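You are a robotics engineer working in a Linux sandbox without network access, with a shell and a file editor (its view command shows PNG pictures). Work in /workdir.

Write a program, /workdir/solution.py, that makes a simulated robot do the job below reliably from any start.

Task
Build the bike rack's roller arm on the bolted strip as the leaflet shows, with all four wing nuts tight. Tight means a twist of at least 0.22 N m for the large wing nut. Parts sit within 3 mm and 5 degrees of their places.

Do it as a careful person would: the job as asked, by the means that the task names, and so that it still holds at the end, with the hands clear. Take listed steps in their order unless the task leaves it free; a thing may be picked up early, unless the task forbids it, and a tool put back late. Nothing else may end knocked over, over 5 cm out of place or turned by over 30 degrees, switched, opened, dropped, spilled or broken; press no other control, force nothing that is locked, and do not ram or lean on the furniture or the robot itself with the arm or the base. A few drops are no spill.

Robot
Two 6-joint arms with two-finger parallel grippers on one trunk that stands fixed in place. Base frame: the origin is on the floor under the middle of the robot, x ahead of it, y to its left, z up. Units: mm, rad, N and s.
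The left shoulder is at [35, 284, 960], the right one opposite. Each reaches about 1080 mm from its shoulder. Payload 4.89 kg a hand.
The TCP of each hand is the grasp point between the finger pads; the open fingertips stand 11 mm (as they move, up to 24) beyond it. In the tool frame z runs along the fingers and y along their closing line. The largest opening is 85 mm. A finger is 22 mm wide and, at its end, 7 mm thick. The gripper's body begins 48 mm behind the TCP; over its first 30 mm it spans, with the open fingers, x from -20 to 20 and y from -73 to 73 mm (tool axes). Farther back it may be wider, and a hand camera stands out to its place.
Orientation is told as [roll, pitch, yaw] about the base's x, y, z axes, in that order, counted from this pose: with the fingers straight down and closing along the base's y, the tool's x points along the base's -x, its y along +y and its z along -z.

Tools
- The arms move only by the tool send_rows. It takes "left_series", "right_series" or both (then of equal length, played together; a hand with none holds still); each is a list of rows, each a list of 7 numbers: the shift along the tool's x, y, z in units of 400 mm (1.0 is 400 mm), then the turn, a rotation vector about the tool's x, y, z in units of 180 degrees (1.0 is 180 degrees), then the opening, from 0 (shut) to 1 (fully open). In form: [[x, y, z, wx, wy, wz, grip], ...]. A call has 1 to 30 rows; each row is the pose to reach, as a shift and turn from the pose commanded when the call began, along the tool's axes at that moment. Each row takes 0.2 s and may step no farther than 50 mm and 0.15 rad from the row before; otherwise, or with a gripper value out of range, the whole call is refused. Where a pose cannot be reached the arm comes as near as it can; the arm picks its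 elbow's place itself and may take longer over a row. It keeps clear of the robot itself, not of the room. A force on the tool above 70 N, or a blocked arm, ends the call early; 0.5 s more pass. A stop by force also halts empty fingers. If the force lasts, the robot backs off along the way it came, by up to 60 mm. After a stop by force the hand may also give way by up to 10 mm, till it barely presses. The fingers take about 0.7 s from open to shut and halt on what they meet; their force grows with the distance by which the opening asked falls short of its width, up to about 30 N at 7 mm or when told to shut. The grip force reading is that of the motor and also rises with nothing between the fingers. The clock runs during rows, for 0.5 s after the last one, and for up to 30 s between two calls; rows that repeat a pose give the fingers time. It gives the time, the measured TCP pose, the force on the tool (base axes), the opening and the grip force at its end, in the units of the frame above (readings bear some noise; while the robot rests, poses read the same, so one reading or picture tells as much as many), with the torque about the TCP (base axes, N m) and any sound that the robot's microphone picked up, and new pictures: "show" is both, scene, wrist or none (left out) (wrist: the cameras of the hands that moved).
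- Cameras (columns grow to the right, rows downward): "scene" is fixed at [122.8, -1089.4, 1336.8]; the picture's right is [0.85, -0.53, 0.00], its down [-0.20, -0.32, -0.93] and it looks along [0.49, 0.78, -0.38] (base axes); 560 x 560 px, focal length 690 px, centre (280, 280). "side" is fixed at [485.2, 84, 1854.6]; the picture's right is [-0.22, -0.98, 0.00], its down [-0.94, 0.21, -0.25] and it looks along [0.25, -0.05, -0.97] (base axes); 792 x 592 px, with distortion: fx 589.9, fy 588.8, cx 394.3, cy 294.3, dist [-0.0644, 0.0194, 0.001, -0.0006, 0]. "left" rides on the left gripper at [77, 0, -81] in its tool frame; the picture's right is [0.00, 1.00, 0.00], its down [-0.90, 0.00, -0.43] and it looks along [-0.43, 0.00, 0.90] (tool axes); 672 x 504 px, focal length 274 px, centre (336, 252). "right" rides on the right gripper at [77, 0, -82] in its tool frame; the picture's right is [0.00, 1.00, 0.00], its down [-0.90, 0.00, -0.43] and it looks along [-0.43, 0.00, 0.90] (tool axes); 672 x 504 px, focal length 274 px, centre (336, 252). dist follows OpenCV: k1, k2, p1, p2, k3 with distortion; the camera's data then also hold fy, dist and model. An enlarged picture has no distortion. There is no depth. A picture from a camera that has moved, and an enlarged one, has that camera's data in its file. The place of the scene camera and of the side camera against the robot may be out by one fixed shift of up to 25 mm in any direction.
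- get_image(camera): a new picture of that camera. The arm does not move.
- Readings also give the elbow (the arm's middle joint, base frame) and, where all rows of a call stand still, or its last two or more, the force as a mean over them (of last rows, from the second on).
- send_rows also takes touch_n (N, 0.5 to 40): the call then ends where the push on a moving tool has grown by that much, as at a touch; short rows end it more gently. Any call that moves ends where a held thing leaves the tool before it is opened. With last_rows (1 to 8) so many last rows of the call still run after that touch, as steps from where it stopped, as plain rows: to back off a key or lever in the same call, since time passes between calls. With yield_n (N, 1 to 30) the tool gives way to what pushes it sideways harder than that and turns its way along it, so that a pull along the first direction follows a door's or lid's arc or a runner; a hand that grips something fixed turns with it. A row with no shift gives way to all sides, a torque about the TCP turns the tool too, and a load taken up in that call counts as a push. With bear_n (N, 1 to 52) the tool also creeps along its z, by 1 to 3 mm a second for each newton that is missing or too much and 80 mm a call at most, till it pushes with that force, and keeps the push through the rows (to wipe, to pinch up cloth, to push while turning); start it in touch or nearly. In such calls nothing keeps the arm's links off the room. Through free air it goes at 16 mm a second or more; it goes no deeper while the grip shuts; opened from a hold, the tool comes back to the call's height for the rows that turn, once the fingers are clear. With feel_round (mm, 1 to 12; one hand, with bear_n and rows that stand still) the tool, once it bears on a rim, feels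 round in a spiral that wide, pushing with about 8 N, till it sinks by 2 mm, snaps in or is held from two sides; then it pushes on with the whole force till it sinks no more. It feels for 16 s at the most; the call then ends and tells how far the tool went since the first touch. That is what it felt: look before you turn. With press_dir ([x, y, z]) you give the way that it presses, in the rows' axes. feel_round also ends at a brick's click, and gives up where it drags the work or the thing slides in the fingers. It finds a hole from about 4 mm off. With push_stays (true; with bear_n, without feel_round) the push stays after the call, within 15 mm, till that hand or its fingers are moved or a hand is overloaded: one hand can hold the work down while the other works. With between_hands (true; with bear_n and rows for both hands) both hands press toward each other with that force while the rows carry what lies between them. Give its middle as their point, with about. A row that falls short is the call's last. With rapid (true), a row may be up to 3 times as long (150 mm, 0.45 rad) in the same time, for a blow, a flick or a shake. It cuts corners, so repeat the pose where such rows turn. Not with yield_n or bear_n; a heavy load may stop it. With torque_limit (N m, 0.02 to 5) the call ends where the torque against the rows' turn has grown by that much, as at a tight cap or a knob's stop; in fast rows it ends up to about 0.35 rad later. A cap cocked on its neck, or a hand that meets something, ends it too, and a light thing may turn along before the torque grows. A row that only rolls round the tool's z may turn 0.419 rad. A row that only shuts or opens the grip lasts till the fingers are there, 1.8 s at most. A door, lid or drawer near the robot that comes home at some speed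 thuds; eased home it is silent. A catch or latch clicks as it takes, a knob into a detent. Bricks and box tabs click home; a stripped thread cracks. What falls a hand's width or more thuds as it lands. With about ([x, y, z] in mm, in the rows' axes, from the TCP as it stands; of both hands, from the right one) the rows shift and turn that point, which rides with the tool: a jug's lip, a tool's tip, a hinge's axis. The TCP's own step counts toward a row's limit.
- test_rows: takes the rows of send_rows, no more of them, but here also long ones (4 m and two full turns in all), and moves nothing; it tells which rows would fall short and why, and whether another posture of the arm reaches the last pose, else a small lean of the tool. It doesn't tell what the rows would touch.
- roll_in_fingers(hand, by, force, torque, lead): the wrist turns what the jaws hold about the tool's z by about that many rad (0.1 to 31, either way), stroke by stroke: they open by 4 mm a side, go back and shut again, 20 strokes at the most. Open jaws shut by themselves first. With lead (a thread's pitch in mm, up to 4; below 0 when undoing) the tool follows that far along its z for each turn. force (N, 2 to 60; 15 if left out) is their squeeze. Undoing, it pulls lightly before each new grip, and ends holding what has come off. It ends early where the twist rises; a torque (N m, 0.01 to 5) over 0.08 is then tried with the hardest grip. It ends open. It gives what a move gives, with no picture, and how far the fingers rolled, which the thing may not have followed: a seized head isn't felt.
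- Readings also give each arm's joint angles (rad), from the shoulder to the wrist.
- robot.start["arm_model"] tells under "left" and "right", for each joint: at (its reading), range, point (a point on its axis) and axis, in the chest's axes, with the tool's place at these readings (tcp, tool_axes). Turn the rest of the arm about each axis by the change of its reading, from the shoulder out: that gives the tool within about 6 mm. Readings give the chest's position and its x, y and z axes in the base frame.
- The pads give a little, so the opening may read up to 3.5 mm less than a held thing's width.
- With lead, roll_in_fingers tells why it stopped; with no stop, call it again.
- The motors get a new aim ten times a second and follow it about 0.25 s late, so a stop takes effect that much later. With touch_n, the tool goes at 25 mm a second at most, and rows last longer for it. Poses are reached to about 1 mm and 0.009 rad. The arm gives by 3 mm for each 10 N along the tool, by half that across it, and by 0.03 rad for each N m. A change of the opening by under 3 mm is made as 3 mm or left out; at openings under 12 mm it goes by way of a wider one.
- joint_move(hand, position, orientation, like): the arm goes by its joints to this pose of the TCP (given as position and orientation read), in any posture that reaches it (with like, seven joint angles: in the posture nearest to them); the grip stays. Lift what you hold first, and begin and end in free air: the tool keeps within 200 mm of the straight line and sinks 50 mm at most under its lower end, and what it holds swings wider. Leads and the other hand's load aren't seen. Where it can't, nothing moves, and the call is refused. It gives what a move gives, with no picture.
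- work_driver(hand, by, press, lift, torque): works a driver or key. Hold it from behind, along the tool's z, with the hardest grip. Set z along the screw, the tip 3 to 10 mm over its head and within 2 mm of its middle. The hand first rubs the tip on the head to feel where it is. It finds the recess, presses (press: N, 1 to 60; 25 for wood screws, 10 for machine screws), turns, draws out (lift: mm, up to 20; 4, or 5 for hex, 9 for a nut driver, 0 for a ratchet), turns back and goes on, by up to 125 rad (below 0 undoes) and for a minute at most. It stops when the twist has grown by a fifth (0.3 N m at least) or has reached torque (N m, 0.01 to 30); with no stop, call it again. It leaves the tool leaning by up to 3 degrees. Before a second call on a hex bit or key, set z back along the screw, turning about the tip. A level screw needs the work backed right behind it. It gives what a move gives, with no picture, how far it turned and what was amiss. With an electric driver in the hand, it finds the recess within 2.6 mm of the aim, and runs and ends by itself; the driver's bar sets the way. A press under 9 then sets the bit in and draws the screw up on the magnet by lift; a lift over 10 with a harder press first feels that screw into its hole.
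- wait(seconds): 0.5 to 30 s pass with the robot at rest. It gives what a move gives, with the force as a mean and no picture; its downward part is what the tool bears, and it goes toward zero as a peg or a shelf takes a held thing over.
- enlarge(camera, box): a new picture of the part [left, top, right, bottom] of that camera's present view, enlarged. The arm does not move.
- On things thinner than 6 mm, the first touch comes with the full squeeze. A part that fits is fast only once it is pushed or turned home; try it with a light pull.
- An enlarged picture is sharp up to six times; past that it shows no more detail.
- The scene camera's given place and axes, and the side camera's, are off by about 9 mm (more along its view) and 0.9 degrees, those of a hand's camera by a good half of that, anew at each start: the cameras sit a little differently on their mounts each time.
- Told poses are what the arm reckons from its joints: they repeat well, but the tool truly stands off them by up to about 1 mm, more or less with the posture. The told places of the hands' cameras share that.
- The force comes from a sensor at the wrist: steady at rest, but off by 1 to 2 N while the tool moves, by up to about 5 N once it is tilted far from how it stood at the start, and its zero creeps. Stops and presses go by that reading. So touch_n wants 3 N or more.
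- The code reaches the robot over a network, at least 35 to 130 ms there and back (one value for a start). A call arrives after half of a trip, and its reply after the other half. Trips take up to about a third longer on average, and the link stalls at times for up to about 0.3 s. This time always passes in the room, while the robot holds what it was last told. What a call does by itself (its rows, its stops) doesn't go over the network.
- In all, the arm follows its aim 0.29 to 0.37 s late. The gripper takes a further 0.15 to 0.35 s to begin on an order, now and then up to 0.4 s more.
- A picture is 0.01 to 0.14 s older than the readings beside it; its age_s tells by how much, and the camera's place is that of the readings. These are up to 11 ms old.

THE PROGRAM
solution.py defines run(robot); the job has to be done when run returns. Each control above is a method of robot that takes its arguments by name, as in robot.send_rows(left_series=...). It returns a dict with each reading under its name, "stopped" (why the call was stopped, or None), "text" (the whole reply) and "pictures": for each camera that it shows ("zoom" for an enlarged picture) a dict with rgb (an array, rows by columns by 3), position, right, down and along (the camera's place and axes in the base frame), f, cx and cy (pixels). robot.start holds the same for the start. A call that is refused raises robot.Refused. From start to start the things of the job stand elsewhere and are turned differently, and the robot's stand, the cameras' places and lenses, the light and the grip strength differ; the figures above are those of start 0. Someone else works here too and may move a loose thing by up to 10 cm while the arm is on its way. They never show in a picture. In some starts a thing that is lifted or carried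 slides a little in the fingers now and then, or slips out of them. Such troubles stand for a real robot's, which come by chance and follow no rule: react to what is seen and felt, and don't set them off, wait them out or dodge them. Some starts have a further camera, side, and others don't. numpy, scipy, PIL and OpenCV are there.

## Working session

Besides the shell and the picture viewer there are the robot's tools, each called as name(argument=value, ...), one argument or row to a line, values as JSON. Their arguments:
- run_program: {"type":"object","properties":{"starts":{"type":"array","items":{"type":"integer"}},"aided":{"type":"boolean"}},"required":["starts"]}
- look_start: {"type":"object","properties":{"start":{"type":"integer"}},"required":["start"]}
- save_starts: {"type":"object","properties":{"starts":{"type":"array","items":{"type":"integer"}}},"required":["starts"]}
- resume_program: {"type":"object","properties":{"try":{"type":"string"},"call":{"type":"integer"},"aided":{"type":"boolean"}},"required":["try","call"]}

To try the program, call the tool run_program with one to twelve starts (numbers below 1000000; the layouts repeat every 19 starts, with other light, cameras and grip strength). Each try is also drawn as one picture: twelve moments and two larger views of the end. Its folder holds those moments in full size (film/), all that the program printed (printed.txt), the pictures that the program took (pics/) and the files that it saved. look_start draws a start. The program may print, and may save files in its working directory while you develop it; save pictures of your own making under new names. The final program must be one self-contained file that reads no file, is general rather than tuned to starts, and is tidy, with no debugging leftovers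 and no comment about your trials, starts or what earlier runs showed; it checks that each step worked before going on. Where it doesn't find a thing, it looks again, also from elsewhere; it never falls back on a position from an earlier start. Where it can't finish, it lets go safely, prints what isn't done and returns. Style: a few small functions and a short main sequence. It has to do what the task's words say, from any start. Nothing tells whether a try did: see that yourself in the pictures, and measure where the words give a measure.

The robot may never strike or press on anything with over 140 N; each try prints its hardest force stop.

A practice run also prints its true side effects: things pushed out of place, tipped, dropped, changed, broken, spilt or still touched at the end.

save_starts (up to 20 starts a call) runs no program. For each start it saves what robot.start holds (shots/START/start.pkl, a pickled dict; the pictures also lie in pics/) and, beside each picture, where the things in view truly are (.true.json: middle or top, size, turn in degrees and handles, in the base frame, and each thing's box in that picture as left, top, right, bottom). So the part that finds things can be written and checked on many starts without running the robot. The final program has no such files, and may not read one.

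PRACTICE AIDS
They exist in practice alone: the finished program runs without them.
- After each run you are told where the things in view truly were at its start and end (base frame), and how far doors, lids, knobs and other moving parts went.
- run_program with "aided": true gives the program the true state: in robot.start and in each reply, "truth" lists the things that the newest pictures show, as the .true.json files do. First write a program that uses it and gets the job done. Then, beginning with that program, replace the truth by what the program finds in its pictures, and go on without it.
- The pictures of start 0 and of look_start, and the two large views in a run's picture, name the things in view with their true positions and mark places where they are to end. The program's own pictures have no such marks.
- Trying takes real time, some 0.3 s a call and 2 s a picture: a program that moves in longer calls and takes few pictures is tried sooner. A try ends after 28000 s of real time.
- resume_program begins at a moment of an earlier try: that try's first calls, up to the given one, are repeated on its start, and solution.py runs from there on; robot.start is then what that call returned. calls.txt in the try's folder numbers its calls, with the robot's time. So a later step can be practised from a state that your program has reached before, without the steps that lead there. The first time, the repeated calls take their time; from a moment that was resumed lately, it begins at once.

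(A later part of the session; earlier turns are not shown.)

```bash
cd /workdir; cat src/1_geom.py src/2_edges.py src/3_parts.py
```

```text
"""Builds the bike rack's roller arm on its bolted strip, in the order of the leaflet.

Parts are found, and found again before each grasp and each insertion, by fitting edge models to the
pictures of the hand cameras. Poses are 4 x 4 matrices in mm; angles are in degrees.
"""
import copy
import itertools
from contextlib import suppress
from dataclasses import dataclass, field, replace
from functools import cached_property, lru_cache, partial

import cv2
import numpy as np
from scipy.spatial.transform import Rotation

# ---------------------------------------------------------------- poses

X, Y, Z = np.eye(3)
norm = np.linalg.norm


def unit(v):
    return v / norm(v, axis=-1, keepdims=True)


def turn(axis, degrees=None):
    """Rotation about an axis by degrees, or by a rotation vector."""
    return Rotation.from_rotvec(axis if degrees is None else np.radians(degrees) * np.asarray(axis)).as_matrix()


def rotvec(R):
    return Rotation.from_matrix(R).as_rotvec()


def swing(a, b):
    """The shortest rotation that takes direction a to direction b."""
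    return Rotation.align_vectors([b], [a])[0].as_matrix()


def pose(p=(0, 0, 0), R=np.eye(3)):
    T = np.eye(4)
    T[:3, :3], T[:3, 3] = R, p
    return T


def spin(axis, degrees):
    return pose(R=turn(axis, degrees))


def inv(T):
    return pose(-T[:3, :3].T @ T[:3, 3], T[:3, :3].T)


def apply(T, points):
    """Points (n x 3, or one) moved by a pose, or by each of a stack of poses."""
    origin = T[:3, 3] if T.ndim == 2 else T[:, None, :3, 3]
    return np.asarray(points, float) @ np.swapaxes(T[..., :3, :3], -1, -2) + origin


def shifted(T, by):
    T = T.copy()
    T[..., :3, 3] += by
    return T


def tilt_of(T):
    return np.degrees(np.arccos(np.clip(abs(T[..., 2, 2]), 0, 1)))


def levelled(T):
    return pose(T[:3, 3], swing(T[:3, 2], Z * np.sign(T[2, 2])) @ T[:3, :3])


def angle_between(A, B):
    return np.degrees(norm(rotvec(A[:3, :3].T @ B[:3, :3])))


# ---------------------------------------------------------------- shapes

def ring(radius, n=40, at=(0, 0)):
    a = (np.arange(n) + 0.5) * 2 * np.pi / n
    return np.c_[np.cos(a), np.sin(a)] * radius + at


def rectangle(dx, dy, at=(0, 0)):
    return np.array([[dx, -dy], [dx, dy], [-dx, dy], [-dx, -dy]], float) + at


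def outward(outline):
    """An anticlockwise outline in the plane z = 0, and the normals of its sides."""
    flat = np.c_[outline, np.zeros(len(outline))]
    return flat, unit(np.cross(np.roll(flat, -1, 0) - flat, Z))


class Solid:
    """A convex body."""

    def __init__(self, corners, normals):
        self.corners, self.normals, self.offsets = corners, normals, (corners @ normals.T).max(0)
        self.centre = corners.mean(0)
        self.radius = norm(corners - self.centre, axis=1).max()

    def at(self, T):
        return Solid(apply(T, self.corners), self.normals @ T[:3, :3].T)

    def hides(self, points, eye, margin):
        """Which points lie behind the body, grown by margin, as seen from eye."""
        rate, room = (eye - points) @ self.normals.T, self.offsets + margin - points @ self.normals.T
        t = room / np.where(abs(rate) < 1e-9, 1e-9, rate)
        return np.where(rate < 0, t, 0).max(1).clip(0) < np.where(rate >= 0, t, 1).min(1)


def prism(outline, z0, z1):
    flat, normals = outward(outline)
    return Solid(np.vstack([flat + z0 * Z, flat + z1 * Z]), np.vstack([normals, Z, -Z]))


def box(xs, ys, zs):
    return prism(rectangle(np.ptp(xs) / 2, np.ptp(ys) / 2, (np.mean(xs), np.mean(ys))), *zs)


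class Shape:
    """A body made of prisms: points along its edges, and its convex pieces."""

    def __init__(self, step=1.5):
        self.step, self.solids = step, []
        self.edges = np.zeros((0, 13))  # point, stretch of edge, both faces' normals, seen only in outline

    def edge(self, a, b, n1, n2, T=np.eye(4), smooth=False):
        n = max(1, round(norm(b - a) / self.step))
        points = apply(T, a + (b - a) * (np.arange(n)[:, None] + 0.5) / n)
        rest = np.r_[T[:3, :3] @ (b - a) / n, T[:3, :3] @ n1, T[:3, :3] @ n2, smooth]
        self.edges = np.vstack([self.edges, np.c_[points, np.tile(rest, (n, 1))]])

    def add(self, outline, z0, z1, T=np.eye(4), pieces=None, bevel=0.0):
        flat, normals = outward(outline)
        top, bottom = (z1 - bevel) * Z, (z0 + bevel) * Z
        for a, b, n, before in zip(flat, np.roll(flat, -1, 0), normals, np.roll(normals, 1, 0)):
            self.edge(a + top, b + top, n, Z, T)
            self.edge(a + bottom, b + bottom, n, -Z, T)
            self.edge(a + bottom, a + top, n, before, T, smooth=True)
        self.solids += [prism(piece, z0, z1).at(T) for piece in pieces or [outline]]
        return self

    def drill(self, radius, z0, z1, places=((0, 0),)):
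        for place in places:
            rim = outward(ring(radius, 24, place))[0]
            for a, b in zip(rim, np.roll(rim, -1, 0)):
                self.edge(a + z1 * Z, b + z1 * Z, Z, Z)
                self.edge(a + z0 * Z, b + z0 * Z, -Z, -Z)
        return self

    def at(self, T):
        return [solid.at(T) for solid in self.solids]

    @cached_property
    def points(self):
        return self.edges[::1 + len(self.edges) // 400, :3]

    @cached_property
    def centre(self):
        return (self.edges[:, :3].min(0) + self.edges[:, :3].max(0)) / 2


# ---------------------------------------------------------------- fitting shapes to pictures

class View:
    """A picture with its camera's pose; screens are the solids known to stand in the way."""

    def __init__(self, picture, T, screens=()):
        self.T, self.screens, self.rgb = T, list(screens), np.asarray(picture["rgb"])[..., :3]
        self.f, self.centre = picture["f"], np.array([picture["cx"], picture["cy"]]) - 0.5
        self.size = np.array(self.rgb.shape[1::-1])
        self.light = cv2.GaussianBlur((self.rgb.astype(np.float32) / 255) ** 2.2, (0, 0), 0.8)
        self.tone = np.sqrt(255 * self.light ** (1 / 2.2) + 8)

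    def behind(self, screens, T=None):
        """The same picture with further screens, or as if taken from another pose."""
        view = copy.copy(self)
        view.screens, view.T = self.screens + screens, self.T if T is None else T
        return view

    def project(self, points):
        q = apply(inv(self.T), points)
        return q[..., :2] / np.maximum(q[..., 2:], 1) * self.f + self.centre

    def inside(self, uv, border=3):
        return ((uv > border) & (uv < self.size - 1 - border)).all(-1)

    def screened(self, points):
        hidden, eye = ~self.inside(self.project(points)), self.T[:3, 3]
        if self.screens:
            towards = np.array([solid.centre for solid in self.screens]) - eye
            grazing = (towards ** 2).sum(1) - np.array([solid.radius + 1 for solid in self.screens]) ** 2
            near = (unit(points - eye) @ towards.T > np.sqrt(grazing.clip(0))).any(0) | (grazing < 0)
            for solid in itertools.compress(self.screens, near):
                hidden |= solid.hides(points, eye, 1.0)
        return hidden

    def visible_edges(self, shape, T):
        """The shape's edge points that can be seen: the points, their pixels, normals and weights.

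        The weights add up to 1 if nothing stands in the way."""
        eye, e = apply(inv(T), self.T[:3, 3]), shape.edges
        front1, front2 = (((eye - e[:, :3]) * e[:, k:k + 3]).sum(1) > 0 for k in (6, 9))
        e = e[np.where(e[:, 12] > 0, front1 ^ front2, front1 | front2)]
        if len(shape.solids) > 1:
            e = e[~np.any([solid.hides(e[:, :3], eye, -0.25) for solid in shape.solids], 0)]
        points = apply(T, e[:, :3])
        uv, seen = self.project(points), ~self.screened(points)
        along = self.project(apply(T, e[:, :3] + 0.1 * e[:, 3:6])) - uv + 1e-9
        length = norm(along, axis=1)
        return e[seen, :3], uv[seen], unit(along[seen, ::-1]) * [1, -1], length[seen] / length.sum()

    def find_edges(self, uv, normal, span):
        """For each edge point the best edge in the picture within span (pixels), and its clearness."""
        s = np.arange(-int(span) - 2, int(span) + 3)
        line = uv[:, None] + s[None, :, None] * normal[:, None]
        profile = sum(sample(self.light, line + k * normal[:, None, ::-1] * [1, -1]) for k in (-2, 0, 2)) / 3
        profile *= 3.6 * (profile.mean(1, keepdims=True) + 0.003) ** -0.77
        slope = norm(profile[:, 2:] - profile[:, :-2], axis=2)
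        left, mid, right, s = slope[:, :-2], slope[:, 1:-1], slope[:, 2:], s[2:-2]
        clear = np.where((mid >= left) & (mid > right), mid ** 2 / (mid ** 2 + 0.5 ** 2), 0)
        best = (clear * np.exp(-(s / span) ** 2)).argmax(1)
        a, b, c, clear = (v[np.arange(len(best)), best] for v in (left, mid, right, clear))
        offset = s[best] + np.clip(0.5 * (c - a) / np.maximum(2 * b - a - c, 1e-6), -0.5, 0.5)
        return uv + offset[:, None] * normal, clear

    def top_view(self, image, frame, xs, ys):
        """The image laid on the frame's plane z = 0, and where it has any content."""
        uv = self.project(apply(frame, np.stack(np.broadcast_arrays(xs[:, None], ys[None], 0.0), -1)))
        return sample(image, uv), self.inside(uv)


def sample(image, uv):
    uv = uv.astype(np.float32)
    return cv2.remap(image, uv[..., 0], uv[..., 1], cv2.INTER_LINEAR, borderMode=cv2.BORDER_REPLICATE)


def fit(shape, T, view, slack, axes=np.eye(3), least=0.0):
    """Fit a shape's pose to a view; it may shift (3 x mm) and turn (3 x degrees) by about slack along the axes.

    Gives the pose and the share of the edges in view (of at least so much of all) that the picture bears out."""
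    sigma, x = np.r_[slack[:3], np.radians(slack[3:])] + 1e-6, np.zeros(6)
    steps, centre, share = np.diag([0.1] * 3 + [0.002] * 3), apply(T, shape.centre), 0.0
    scale = view.f / max(apply(inv(view.T), centre)[2], 30)

    def nudged(by):
        R = turn(axes @ by[3:])
        return pose(centre + axes @ by[:3] - R @ centre, R) @ T

    for reach in (3, 2, 1.2, 0.7, 0.5):
        points, uv, normal, weight = view.visible_edges(shape, nudged(x))
        if len(points) < 15:
            return T, 0.0
        found, clear = view.find_edges(uv, normal, max(reach * scale, 1.5))
        e, *moved = (((view.project(apply(nudged(at), points)) - found) * normal).sum(1) / scale
                     for at in (x, *(x + steps)))
        J, dx = (np.array(moved) - e).T / steps.sum(0), np.zeros(6)
        for width in (1, 0.5, 0.3):
            w = clear * weight / weight.mean() / (1 + ((e + J @ dx) / (width * reach)) ** 2) ** 2 / (0.5 * reach) ** 2
            dx = -np.linalg.solve(J.T * w @ J + np.diag(sigma ** -2), J.T * w @ e + x / sigma ** 2)
        x += dx
        share = weight @ (clear * np.exp(-0.5 * ((e + J @ dx) / max(0.35, 0.9 / scale)) ** 2)) / max(weight.sum(), least)
    return nudged(x), share


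def search(shape, guesses, view, radius, keep):
    """Slide each guessed pose sideways by up to radius (mm); gives the poses that match the picture best."""
    camera, outline = inv(view.T), apply(guesses[0], shape.points)
    scale = view.f / max(apply(camera, outline.mean(0))[2], 30)
    pixels, margin = view.project(outline), 1.3 * scale * (radius + 25)
    low = np.clip(pixels.min(0) - margin, 0, view.size - 20).astype(int)
    high = np.clip(pixels.max(0) + margin, low + 20, view.size).astype(int)
    step = 1.3 if radius < 12 else 2.0
    k = min(1.0, 2 / step / scale)
    tone = cv2.resize(view.tone[low[1]:high[1], low[0]:high[0]], None, fx=k, fy=k, interpolation=cv2.INTER_AREA)
    tone = cv2.GaussianBlur(tone, (0, 0), 0.6)
    g = (cv2.Sobel(tone, cv2.CV_32F, 1, 0) + 1j * cv2.Sobel(tone, cv2.CV_32F, 0, 1)) / 4
    field = (g * g).sum(2) / ((abs(g) ** 2).sum(2) + 0.7 ** 2)  # the edges' doubled directions
    field = cv2.GaussianBlur(np.dstack([field.real, field.imag]).astype(np.float32), (0, 0), 1.2)
    ticks = np.arange(-(radius // step), radius // step + 1) * step
    shifts = np.array([(x, y, 0) for x in ticks for y in ticks if np.hypot(x, y) <= radius + 0.6])
    ranked = []
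    for T in guesses:
        points, _, normal, length = view.visible_edges(shape, T)
        if len(points) < 15:
            continue
        some = np.searchsorted(length.cumsum(), np.linspace(0.005, 0.995, 50 + len(points) // 8) * length.sum())
        doubled = (normal[some] @ [1, 1j]) ** 2
        weight = np.exp(3 * (doubled[:, None] / doubled).real).sum(1) ** -0.5  # rare directions count more
        q = (apply(camera @ T, points[some]) + (shifts @ camera[:3, :3].T)[:, None]).astype(np.float32)
        seen = sample(field, (q[..., :2] / q[..., 2:] * view.f + view.centre - low + 0.5) * k - 0.5)
        match = (seen[..., 0] * doubled.real + seen[..., 1] * doubled.imag) @ weight / weight.sum()
        ranked.append((match.max(), shifted(T, shifts[match.argmax()])))
    return [T for _, T in sorted(ranked, key=lambda entry: -entry[0])[:keep]]


def best_fit(shape, guesses, view, radius, slack, keep=3, **options):
    fits = [fit(shape, T, view, slack, **options) for T in search(shape, guesses, view, radius, keep)]
    return max(fits, key=lambda entry: entry[1], default=(guesses[0], 0.0))


# ---------------------------------------------------------------- the kit

BOLT_Y = (141.5, 45.0, -45.0, -141.5)  # along the strip
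BOLT_TOP, COVER_TOP, BOARD, PITCH = 119.3, 106.0, 15.0, 1.25
HOLES = [(0, y) for y in BOLT_Y]
WING = [(7.7, 2.9), (12.9, 4.6), (19.7, 13.2), (19.7, 20.35), (15.85, 23.2), (11.6, 21.7), (6.5, 10.0)]
HALF_FORK = [(18.8, 66), (-30, 66), (-84.8, 54), (-84.8, 36), (-40, 28), (-22.4, 14)]


def disc(radius, height, hole, sides=40, bevel=0.0):
    return Shape().add(ring(radius, sides), 0, height, bevel=bevel).drill(hole, 0, height)


def wing_nut():
    shape = Shape(1.0).add(ring(8.25, 32), 0, 11.7, bevel=0.6).drill(4.2, 0, 11.7)
    for s in (1, -1):
        shape.add(WING, -2, 2, pose(R=np.c_[s * Y, Z, s * X]))
    return shape


def tyre_fork():
    half, prong = np.array(HALF_FORK), np.array([(-19, 66), *HALF_FORK[1:], (-19, 14)])
    outline = np.vstack([half, (-19.2, 0), half[::-1] * [1, -1]])
    pieces = [rectangle(19, 66), prong, prong[::-1] * [1, -1]]
    return Shape(2.5).add(outline, 0, BOARD, pieces=pieces).drill(4.7, 0, BOARD, HOLES[1:3])


def bolted_strip():
    shape = Shape(3.0).add(rectangle(19, 166.5), 0, BOARD)
    shape.edges = shape.edges[(shape.edges[:, 2] > BOARD - 1) | (abs(shape.edges[:, 1]) < 135)]
    for place in HOLES:
        shape.add(ring(4, 12, place), BOLT_TOP - 21.6, BOLT_TOP - 1.5)
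    return shape


@lru_cache(None)
def bolt_tips(ys):
    shape = Shape(1.0).drill(3, BOLT_TOP, BOLT_TOP, [(0, y) for y in ys])
    for y in ys:
        shape.add(ring(4, 24, (0, y)), BOLT_TOP - 21.6, BOLT_TOP - 1.5)
    return shape


@lru_cache(None)
def bolt_in_cover(y, washer):
    """A bolt's tip with the cover around it, and with or without its washer."""
    shape = Shape(3.0).add(rectangle(19, 166.5), COVER_TOP - BOARD, COVER_TOP)
    shape.edges = shape.edges[abs(shape.edges[:, 1] - y) < 40]
    shape.step, top = 1.0, COVER_TOP + 3 * washer
    if washer:
        shape.add(ring(11.4, 40, (0, y)), COVER_TOP, top)
    shape.drill(5.05 if washer else 4.7, top, top, [(0, y)]).drill(3, BOLT_TOP, BOLT_TOP, [(0, y)])
    return shape.add(ring(4, 24, (0, y)), top, BOLT_TOP - 1.5)


SHAPE = dict(flange=disc(24.9, 8, 4.65, bevel=0.5), roller=disc(16.95, 60, 5.6, bevel=0.1),
             spacer=disc(20.05, 30.5, 4.6, sides=8), washer=disc(11.4, 3, 5.05, bevel=0.1),
             cover=Shape(3.0).add(rectangle(19, 166.5), 0, BOARD).drill(4.7, 0, BOARD, HOLES),
             fork=tyre_fork(), nut=wing_nut())
STRIP = bolted_strip()
BOLTS = [prism(ring(4, 12, place), BOARD, BOLT_TOP) for place in HOLES]
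SPINS = dict(flange=24, roller=24, washer=24, spacer=8, nut=2, cover=2, fork=1)  # like poses about the hole

# The leaflet's steps: the part, the places along the strip, the height of the seat.
OUTER, INNER = BOLT_Y[::3], BOLT_Y[1:3]
LEAFLET = [("flange", OUTER, 15), ("roller", OUTER, 23), ("flange", OUTER, 83), ("spacer", INNER, 15),
           ("fork", [0], 45.5), ("spacer", INNER, 60.5), ("cover", [0], 91), ("washer", BOLT_Y, 106),
           ("nut", BOLT_Y, 109)]

# The mat and what is fixed to it, about the middle of the strip.
BENCH_HEIGHT = 750.0  # a first guess for the search
MAT_X, MAT_Y, TABLE, LEAFLET_FOOT, WALL = (-185, 135), (-460, 460), -12.0, 140, 285
PEGS = [(0, -235 - 55 * k) for k in range(4)]
RESTS = [("cover", (100, 0, 12)), ("fork", (104, 330, 12))] + [("washer", (*peg, 12)) for peg in PEGS]
FIXTURES = ([box((-32, 32), (s * 135, s * 179), (0, 12)) for s in (1, -1)]
            + [box((73, 127), (s * 81, s * 99), (0, 12)) for s in (1, -1)]
            + [box((17, 124), (330 + s * 36, 330 + s * 54), (0, 12)) for s in (1, -1)]
            + [prism(ring(r, 12, peg), 0, top) for peg in PEGS for r, top in ((9, 12), (2.7, 20))])


@lru_cache(None)
def symmetries(kind):
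    """The moves of a part that leave it looking the same."""
    height = 2 * SHAPE[kind].centre[2]
    flips = [np.eye(4)] + [pose(height * Z, turn(X, 180))] * (kind != "nut")
    return np.array([flip @ spin(Z, 360 * k / SPINS[kind]) for flip in flips for k in range(SPINS[kind])])
```

```bash
cd /workdir; cat src/4_arm.py src/5_bench.py
```

```text
# ---------------------------------------------------------------- the arms

FULL_OPENING = 85.0
DOWN = np.diag([-1.0, 1.0, -1.0])  # the tool's axes at roll, pitch and yaw zero
STRETCH_MARGIN = 5.0               # how far short of straight the arm stays
TWIST_LIMIT = 170.0                # the last joint's range, less a margin
PAD_EDGES = [((-10.5, 0, -30), (-10.5, 0, -5)), ((-6, 0, -0.2), (6, 0, -0.2)), ((11, 1.75, -35), (11, 1.75, -6)),
             ((11, 6.8, -12), (11, 6.8, -6)), ((10, 1.5, -1.75), (10, 6, -1.75)), ((11, 1.5, -37.25), (11, 6, -37.25))]


class Mishap(Exception):
    """A step did not go as planned."""


class Slip(Mishap):
    """The held part has left the fingers."""


def fingertip(opening):
    """How far the fingertips stand beyond the TCP."""
    return 24.3 - 57 * (1 - np.cos(np.arcsin((opening / 2 - 5.9) / 57)))


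def hand_boxes(opening):
    """Pads, fingers, links, body and camera, each as its x, y and z ranges in the tool's frame."""
    y, tip = opening / 2, fingertip(opening)
    finger = [((-11, 11), (y, y + 7.5), (tip - 38, tip)), ((-8, 8), (y + 7, y + 14), (tip - 44, tip - 6)),
              ((-15, 15), (y, y + 32), (-48, tip - 43)), ((-20, 20), (0, y / 2 + 51), (-66, -48)),
              ((-20, 20), (0, 71), (-102, -66))]
    body = [((-38, 38), (-38, 38), (-180, -102)), ((-54, -29), (-18, 18), (-120, -82)),
            ((65, 97), (-16, 16), (-115, -83)), ((37, 70), (-8, 8), (-128, -105))]
    return [(xs, sorted(np.multiply(ys, s)), zs) for xs, ys, zs in finger for s in (1, -1)] + body


@lru_cache(64)
def hand_points(opening, shut):
    """Points all over the hand as it shuts from one opening to the other."""
    points = []
    for ranges in hand_boxes(opening) + hand_boxes(shut)[:2]:
        grid = np.stack(np.meshgrid(*(np.linspace(a, b, int((b - a) / 10) + 2) for a, b in ranges)), -1).reshape(-1, 3)
        points.append(grid[((grid == grid.min(0)) | (grid == grid.max(0))).any(1)])
    return np.vstack(points)


def told_axes(picture):
    return Rotation.from_matrix(np.c_[picture["right"], picture["down"], picture["along"]]).as_matrix()


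class Arm:
    """One arm with its gripper and camera."""

    def __init__(self, robot, side):
        self.robot, self.side, self.asked = robot, side, FULL_OPENING
        self.shift = np.zeros(3)  # from this arm's readings to the frame that both arms share
        self.load = self.held = self.grasp = None  # the part in hand, its pose in the tool's frame, the grasp
        self.read(robot.start)
        self.measure_links(robot.start["arm_model"][side], robot.start["chest position"])
        self.calibrate(robot.start["pictures"][side])
        self.home = pose([400, 520 * np.sign(self.shoulder[1]), 1080], DOWN)  # clear of the bench and the other arm

    def measure_links(self, model, chest):
        points, axes = np.array(model["point"]), np.array(model["axis"])
        self.shoulder, self.offset = points[0] + chest, (points[6] - points[0]) @ axes[1]
        links = np.diff(points[[0, 3, 4]], axis=0)
        self.length = norm(links - np.outer(links @ axes[1], axes[1]), axis=1).sum()
        self.wrist = abs((points[6] - points[5]) @ axes[5])
        self.hand = norm(np.cross(model["tcp"] - points[5], axes[5]))

    def calibrate(self, picture):
        """Find the camera's true place on the hand from where it sees the finger pads."""
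        self.told_eye = inv(self.T) @ pose(picture["position"], told_axes(picture))
        self.lens, pads = View(picture, self.told_eye), Shape(1.0)
        for s in (1, -1):
            for a, b in (np.array(PAD_EDGES) + [0, self.width / 2, fingertip(self.width)]) * [1, s, 1]:
                pads.edge(a, b, X, X)
        guesses = [pose(z * Z, turn(Z, a)) for z in range(-18, 19, 3) for a in (-1.5, 0, 1.5)]
        T, self.calibration = best_fit(pads, guesses, self.lens, 16, [4, 4, 6, 2, 2, 2], 6)
        self.eye = inv(T) @ self.told_eye

    def read(self, reply):
        R = Rotation.from_euler("xyz", reply[self.side + "_orientation"]).as_matrix() @ DOWN
        self.T = pose(reply[self.side + "_position"] + self.shift, R)
        self.width = reply[self.side + "_grip_width"]
        self.force, self.moment = (np.array(reply[self.side + name]) for name in ("_wrist_force", "_moment"))

    def carried(self):
        """Points of the held part, in the tool's frame."""
        return apply(self.held, self.load.shape.points) if self.load else np.zeros((0, 3))

    # Reach. These take a pose of the tool, or a stack of them.

    def joints(self, T):
        """The places of the three wrist joints, and the direction of the last joint's zero."""
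        centre = T[..., :3, 3] - self.hand * T[..., :3, 2]
        x, y, _ = np.moveaxis(centre - self.shoulder, -1, 0)
        plane = np.arctan2(y, x) - np.arcsin(np.clip(self.offset / np.hypot(x, y), -1, 1))
        across = np.stack([-np.sin(plane), np.cos(plane), 0 * plane], -1)
        zero = unit(np.cross(T[..., :3, 2], across))
        bend = centre - self.wrist * zero
        return np.stack([centre, bend, bend - self.offset * across], -2), zero

    def twist(self, T):
        zero = self.joints(T)[1]
        return np.degrees(np.arctan2(-(zero * T[..., :3, 1]).sum(-1), -(zero * T[..., :3, 0]).sum(-1)))

    def spare_reach(self, T):
        return self.length - STRETCH_MARGIN - norm(self.joints(T)[0][..., 2, :] - self.shoulder, axis=-1)

    def twisted(self, T, twist):
        return T @ spin(Z, self.twist(T) - twist)

    def drawn_in(self, T):
        """The pose, drawn toward the shoulder as far as the reach demands."""
        for _ in range(20):
            if self.spare_reach(T) >= -1:
                break
            T = shifted(T, unit((self.shoulder - T[:3, 3]) * [1, 1, 0]) * -self.spare_reach(T))
        return T

    def headroom(self, relief, T, opening, shut, margin):
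        """How far the arm could sink from this pose before it came within margin of something."""
        joints = self.joints(T)[0]
        forearm = joints[2] + np.outer([0.1, 0.2, 0.3], self.shoulder - joints[2])
        return min(relief.headroom(apply(T, hand_points(round(opening), round(shut))), margin),
                   relief.headroom(np.vstack([joints, forearm]), 56) - 62)

    # Motion. These give why the arm stopped early, or None.

    def send(self, rows, **options):
        """Play rows of shift (mm), rotation vector (rad) and opening (mm)."""
        rows = np.array(rows, float) / [400, 400, 400, np.pi, np.pi, np.pi, FULL_OPENING]
        try:
            reply = self.robot.send_rows(**{self.side + "_series": rows.tolist()}, **options)
        except self.robot.Refused as refusal:
            raise Mishap(refusal) from None
        self.read(reply)
        if self.load and (self.width < 0.5 * self.grasp.width or "left the tool" in (reply["stopped"] or "")):
            lost, self.load = self.load, None
            raise Slip(f"the {lost.kind} left the fingers")
        return reply["stopped"]

    def between(self, A, B, step):
        """Poses from A to B that ease in and out and keep the last joint within its range."""
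        tilt, a, b = rotvec(swing(A[:3, 2], B[:3, 2])), self.twist(A), self.twist(B)
        n = int(1.5 * norm(B[:3, 3] - A[:3, 3]) / step) + 1
        while True:
            s = np.arange(1, n + 1) / n
            poses = [self.drawn_in(self.twisted(pose(A[:3, 3] + k * (B - A)[:3, 3], turn(k * tilt) @ A[:3, :3]),
                                                a + k * (b - a))) for k in s * s * (3 - 2 * s)]
            worst = max(map(angle_between, [A] + poses, poses))
            if worst < 7.8:
                return poses
            n = int(n * worst / 7.5) + 1

    def follow(self, poses, **options):
        start = self.T
        while poses:
            steps = [inv(start) @ T for T in poses[:len(poses) // 2 if 30 < len(poses) <= 60 else 30]]
            rows = [[*D[:3, 3], *rotvec(D[:3, :3]), self.asked] for D in steps]
            rows = list(itertools.takewhile(lambda row: norm(row[3:6]) < 2.8, rows))
            stopped = self.send(rows, **options)
            if stopped:
                return stopped
            start, poses = poses[len(rows) - 1], poses[len(rows):]
        return None

    def move(self, *targets, step=42.0):
        """Move through free air."""
        poses = [self.T]
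        for T in targets:
            if T is targets[-1] or norm((T - poses[-1])[:3, 3]) > 3 or angle_between(T, poses[-1]) > 1:
                poses += self.between(poses[-1], T, step)
        stopped = self.follow(poses[1:] + poses[-1:])
        if stopped or norm((self.T - poses[-1])[:3, 3]) > 12:
            raise Mishap(stopped or "the arm fell short")

    def feel(self, *legs, touch=6.0):
        """Move straight along the legs, each a target and the length of a row, till the tool touches."""
        poses = [self.T]
        for T, step in legs:
            start = poses[-1]
            n = int(max(norm((T - start)[:3, 3]) / step, angle_between(start, T) / 3)) + 1
            D = inv(start) @ T
            poses += [start @ pose(k / n * D[:3, 3], turn(k / n * rotvec(D[:3, :3]))) for k in range(1, n + 1)]
        return self.follow(poses[1:], touch_n=touch)

    def settle(self, T, within):
        for _ in range(3):
            if norm((T - self.T)[:3, 3]) < within and angle_between(self.T, T) < 0.5 * within:
                break
            self.move(T)

    def grip(self, opening):
        self.asked = float(np.clip(opening, 0, FULL_OPENING))
        self.send([[0, 0, 0, 0, 0, 0, self.asked]] * 2)

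    def take(self, part):
        """Shut the fingers on a part; they must stop at the width of the grasp."""
        opening = self.asked
        self.grip(0)
        if not -4 < self.width - self.grasp.width < 2.5:
            self.grip(opening)
            raise Mishap(f"the fingers missed the {part.kind}")
        self.load = part

    def let_go(self, opening):
        self.load = None
        self.grip(opening)

    # Pictures.

    def fingers(self, T):
        return [box(*ranges).at(T) for ranges in hand_boxes(self.width)[:6]]

    def sight(self, T):
        """What the camera would have in view from a pose of the tool."""
        return self.lens.behind(self.fingers(T), T @ self.eye)

    def view(self, picture):
        tool = pose(self.T[:3, 3], told_axes(picture) @ self.told_eye[:3, :3].T)
        return View(picture, tool @ self.eye, self.fingers(tool))

    def enlarge(self, low, high):
        return self.robot.enlarge(camera=self.side, box=np.rint([*low, *high]).astype(int).tolist())["pictures"]["zoom"]

    def look(self, points, border):
        """A picture that is enlarged to show the points with a border (mm) around them."""
        uv = self.sight(self.T).project(np.vstack([points + border * d for d in (X, -X, Y, -Y)]))
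        low, high, whole = uv.min(0).clip(0, self.lens.size), uv.max(0).clip(0, self.lens.size), self.lens.size
        half = whole * np.clip(((high - low) / whole).max(), 0.2, 1) / 2
        middle = np.clip((low + high) / 2, half, whole - half)
        return self.view(self.enlarge(middle - half, middle + half))

    def look_wide(self):
        """A sharp picture of all that lies clear of the fingers, put together from four enlarged ones."""
        size = np.array([4, 3]) * min(round(0.195 * self.lens.f), self.lens.size[0] // 8)
        corner = np.array([self.lens.size[0] // 2 - size[0], 0])
        tiles = [self.enlarge(corner + size * at, corner + size * at + size) for at in ((0, 0), (1, 0), (0, 1), (1, 1))]
        a, b, c, d = (np.asarray(tile["rgb"], np.float32)[..., :3] + 1 for tile in tiles)
        top, bottom = (np.hstack([l, r * np.median(l[:, -2:] / r[:, :2], (0, 1))]) for l, r in ((a, b), (c, d)))
        rgb = np.vstack([top, bottom * np.median(top[-2:] / bottom[:2], (0, 1))])
        return self.view(dict(tiles[0], rgb=rgb))


# ---------------------------------------------------------------- the bench and what lies on it

@dataclass(eq=False)
class Part:
    kind: str
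    T: np.ndarray
    share: float = 0.6  # how well the last picture bore it out
    moves: int = 0      # how often it was set down elsewhere
    misses: list = field(default_factory=list)  # the tool's poses in which taking it went wrong

    @property
    def shape(self):
        return SHAPE[self.kind]

    @property
    def centre(self):
        return apply(self.T, self.shape.centre)


SEATS = [Part(kind, pose([0, y, z])) for kind, ys, z in LEAFLET for y in ys]  # in the strip's frame


class Relief:
    """A height map of the bench with the given solids on it."""
    CELL, XS, YS = 2.0, np.arange(-340, 340, 2.0), np.arange(-760, 760, 2.0)

    def __init__(self, frame, solids):
        self.frame, self.grown = frame, {}
        x, y = np.meshgrid(self.XS, self.YS, indexing="ij")
        self.top = np.where((MAT_X[0] <= x) & (x <= MAT_X[1]) & (abs(y) <= MAT_Y[1]), 0, TABLE).astype(np.float32)
        leaflet = (x > LEAFLET_FOOT) & (abs(y) < 225)
        self.top[leaflet] = np.minimum(TABLE + (x[leaflet] - LEAFLET_FOOT) * 2.75, 280)
        self.top[x > WALL] = 2000
        for solid in solids:
            corners = apply(inv(frame), solid.corners)
            outline, cover = cv2.convexHull(self.cells(corners, 16)[:, ::-1].copy()), np.zeros(self.top.shape, np.uint8)
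            cv2.fillConvexPoly(cover, outline, 1, shift=4)
            np.maximum(self.top, corners[:, 2].max(), out=self.top, where=cover > 0)

    def cells(self, points, fine=1):
        cells = (points[..., :2] - [self.XS[0], self.YS[0]]) / self.CELL
        return np.rint(cells.clip(0, np.array(self.top.shape) - 1) * fine).astype(np.int32)

    def headroom(self, points, margin=0):
        """The least height of the points over whatever lies under them or within margin to the side."""
        n = 2 * round(margin / self.CELL) + 1
        if n not in self.grown:
            self.grown[n] = (cv2.dilate if n > 0 else cv2.erode)(self.top, np.ones((abs(n), abs(n)), np.uint8))
        points = apply(inv(self.frame), points)
        cells = self.cells(points)
        return (points[..., 2] - self.grown[n][cells[..., 0], cells[..., 1]]).min(-1)

    def rested(self, shape, T, eye):
        """The pose, moved along the line of sight till the shape rests on the bench."""
        ray = apply(T, shape.centre) - eye
        return shifted(T, -self.headroom(apply(T, shape.points)) * ray / ray[2])


class Bench:
    """What is known of the bench: its level frame, the loose strip, the parts and other things."""

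    def __init__(self, frame, arms):
        self.frame, self.strip, self.arms = frame, frame, arms
        self.loose, self.mounted, self.clutter = [Part(kind, frame @ pose(p)) for kind, p in RESTS], [], []
        self.screwed = []  # for each nut on its bolt, the arm that turned it and the tool's last pose

    def lacks(self, kind):
        known = sum(part.kind == kind and part.share > SURE for part in self.loose + self.mounted)
        return known < sum(seat.kind == kind for seat in SEATS)

    def things(self, without=None):
        """The solids of all parts, which hide what lies behind them."""
        loose = [solid for part in self.loose if part is not without for solid in part.shape.at(part.T)]
        return loose + [solid for part in self.mounted for solid in part.shape.at(self.strip @ part.T)]

    def bolts(self):
        return [bolt.at(self.strip) for bolt in BOLTS]

    def fixtures(self):
        return [f.at(self.frame) for f in FIXTURES] + [STRIP.solids[0].at(self.strip)] + self.bolts()

    def relief(self, without=None, finished=False):
        """The bench's heights as they are, or with the whole roller arm built."""
        to_come = [solid for seat in SEATS * finished for solid in seat.shape.at(self.strip @ seat.T)]
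        return Relief(self.frame, self.fixtures() + self.things(without) + self.clutter + to_come)

    @cached_property
    def ground(self):
        """What loose parts may rest on."""
        low = [f.at(self.frame) for f in FIXTURES + STRIP.solids[:1] if f.corners[:, 2].max() <= BOARD]
        return Relief(self.frame, low)
```

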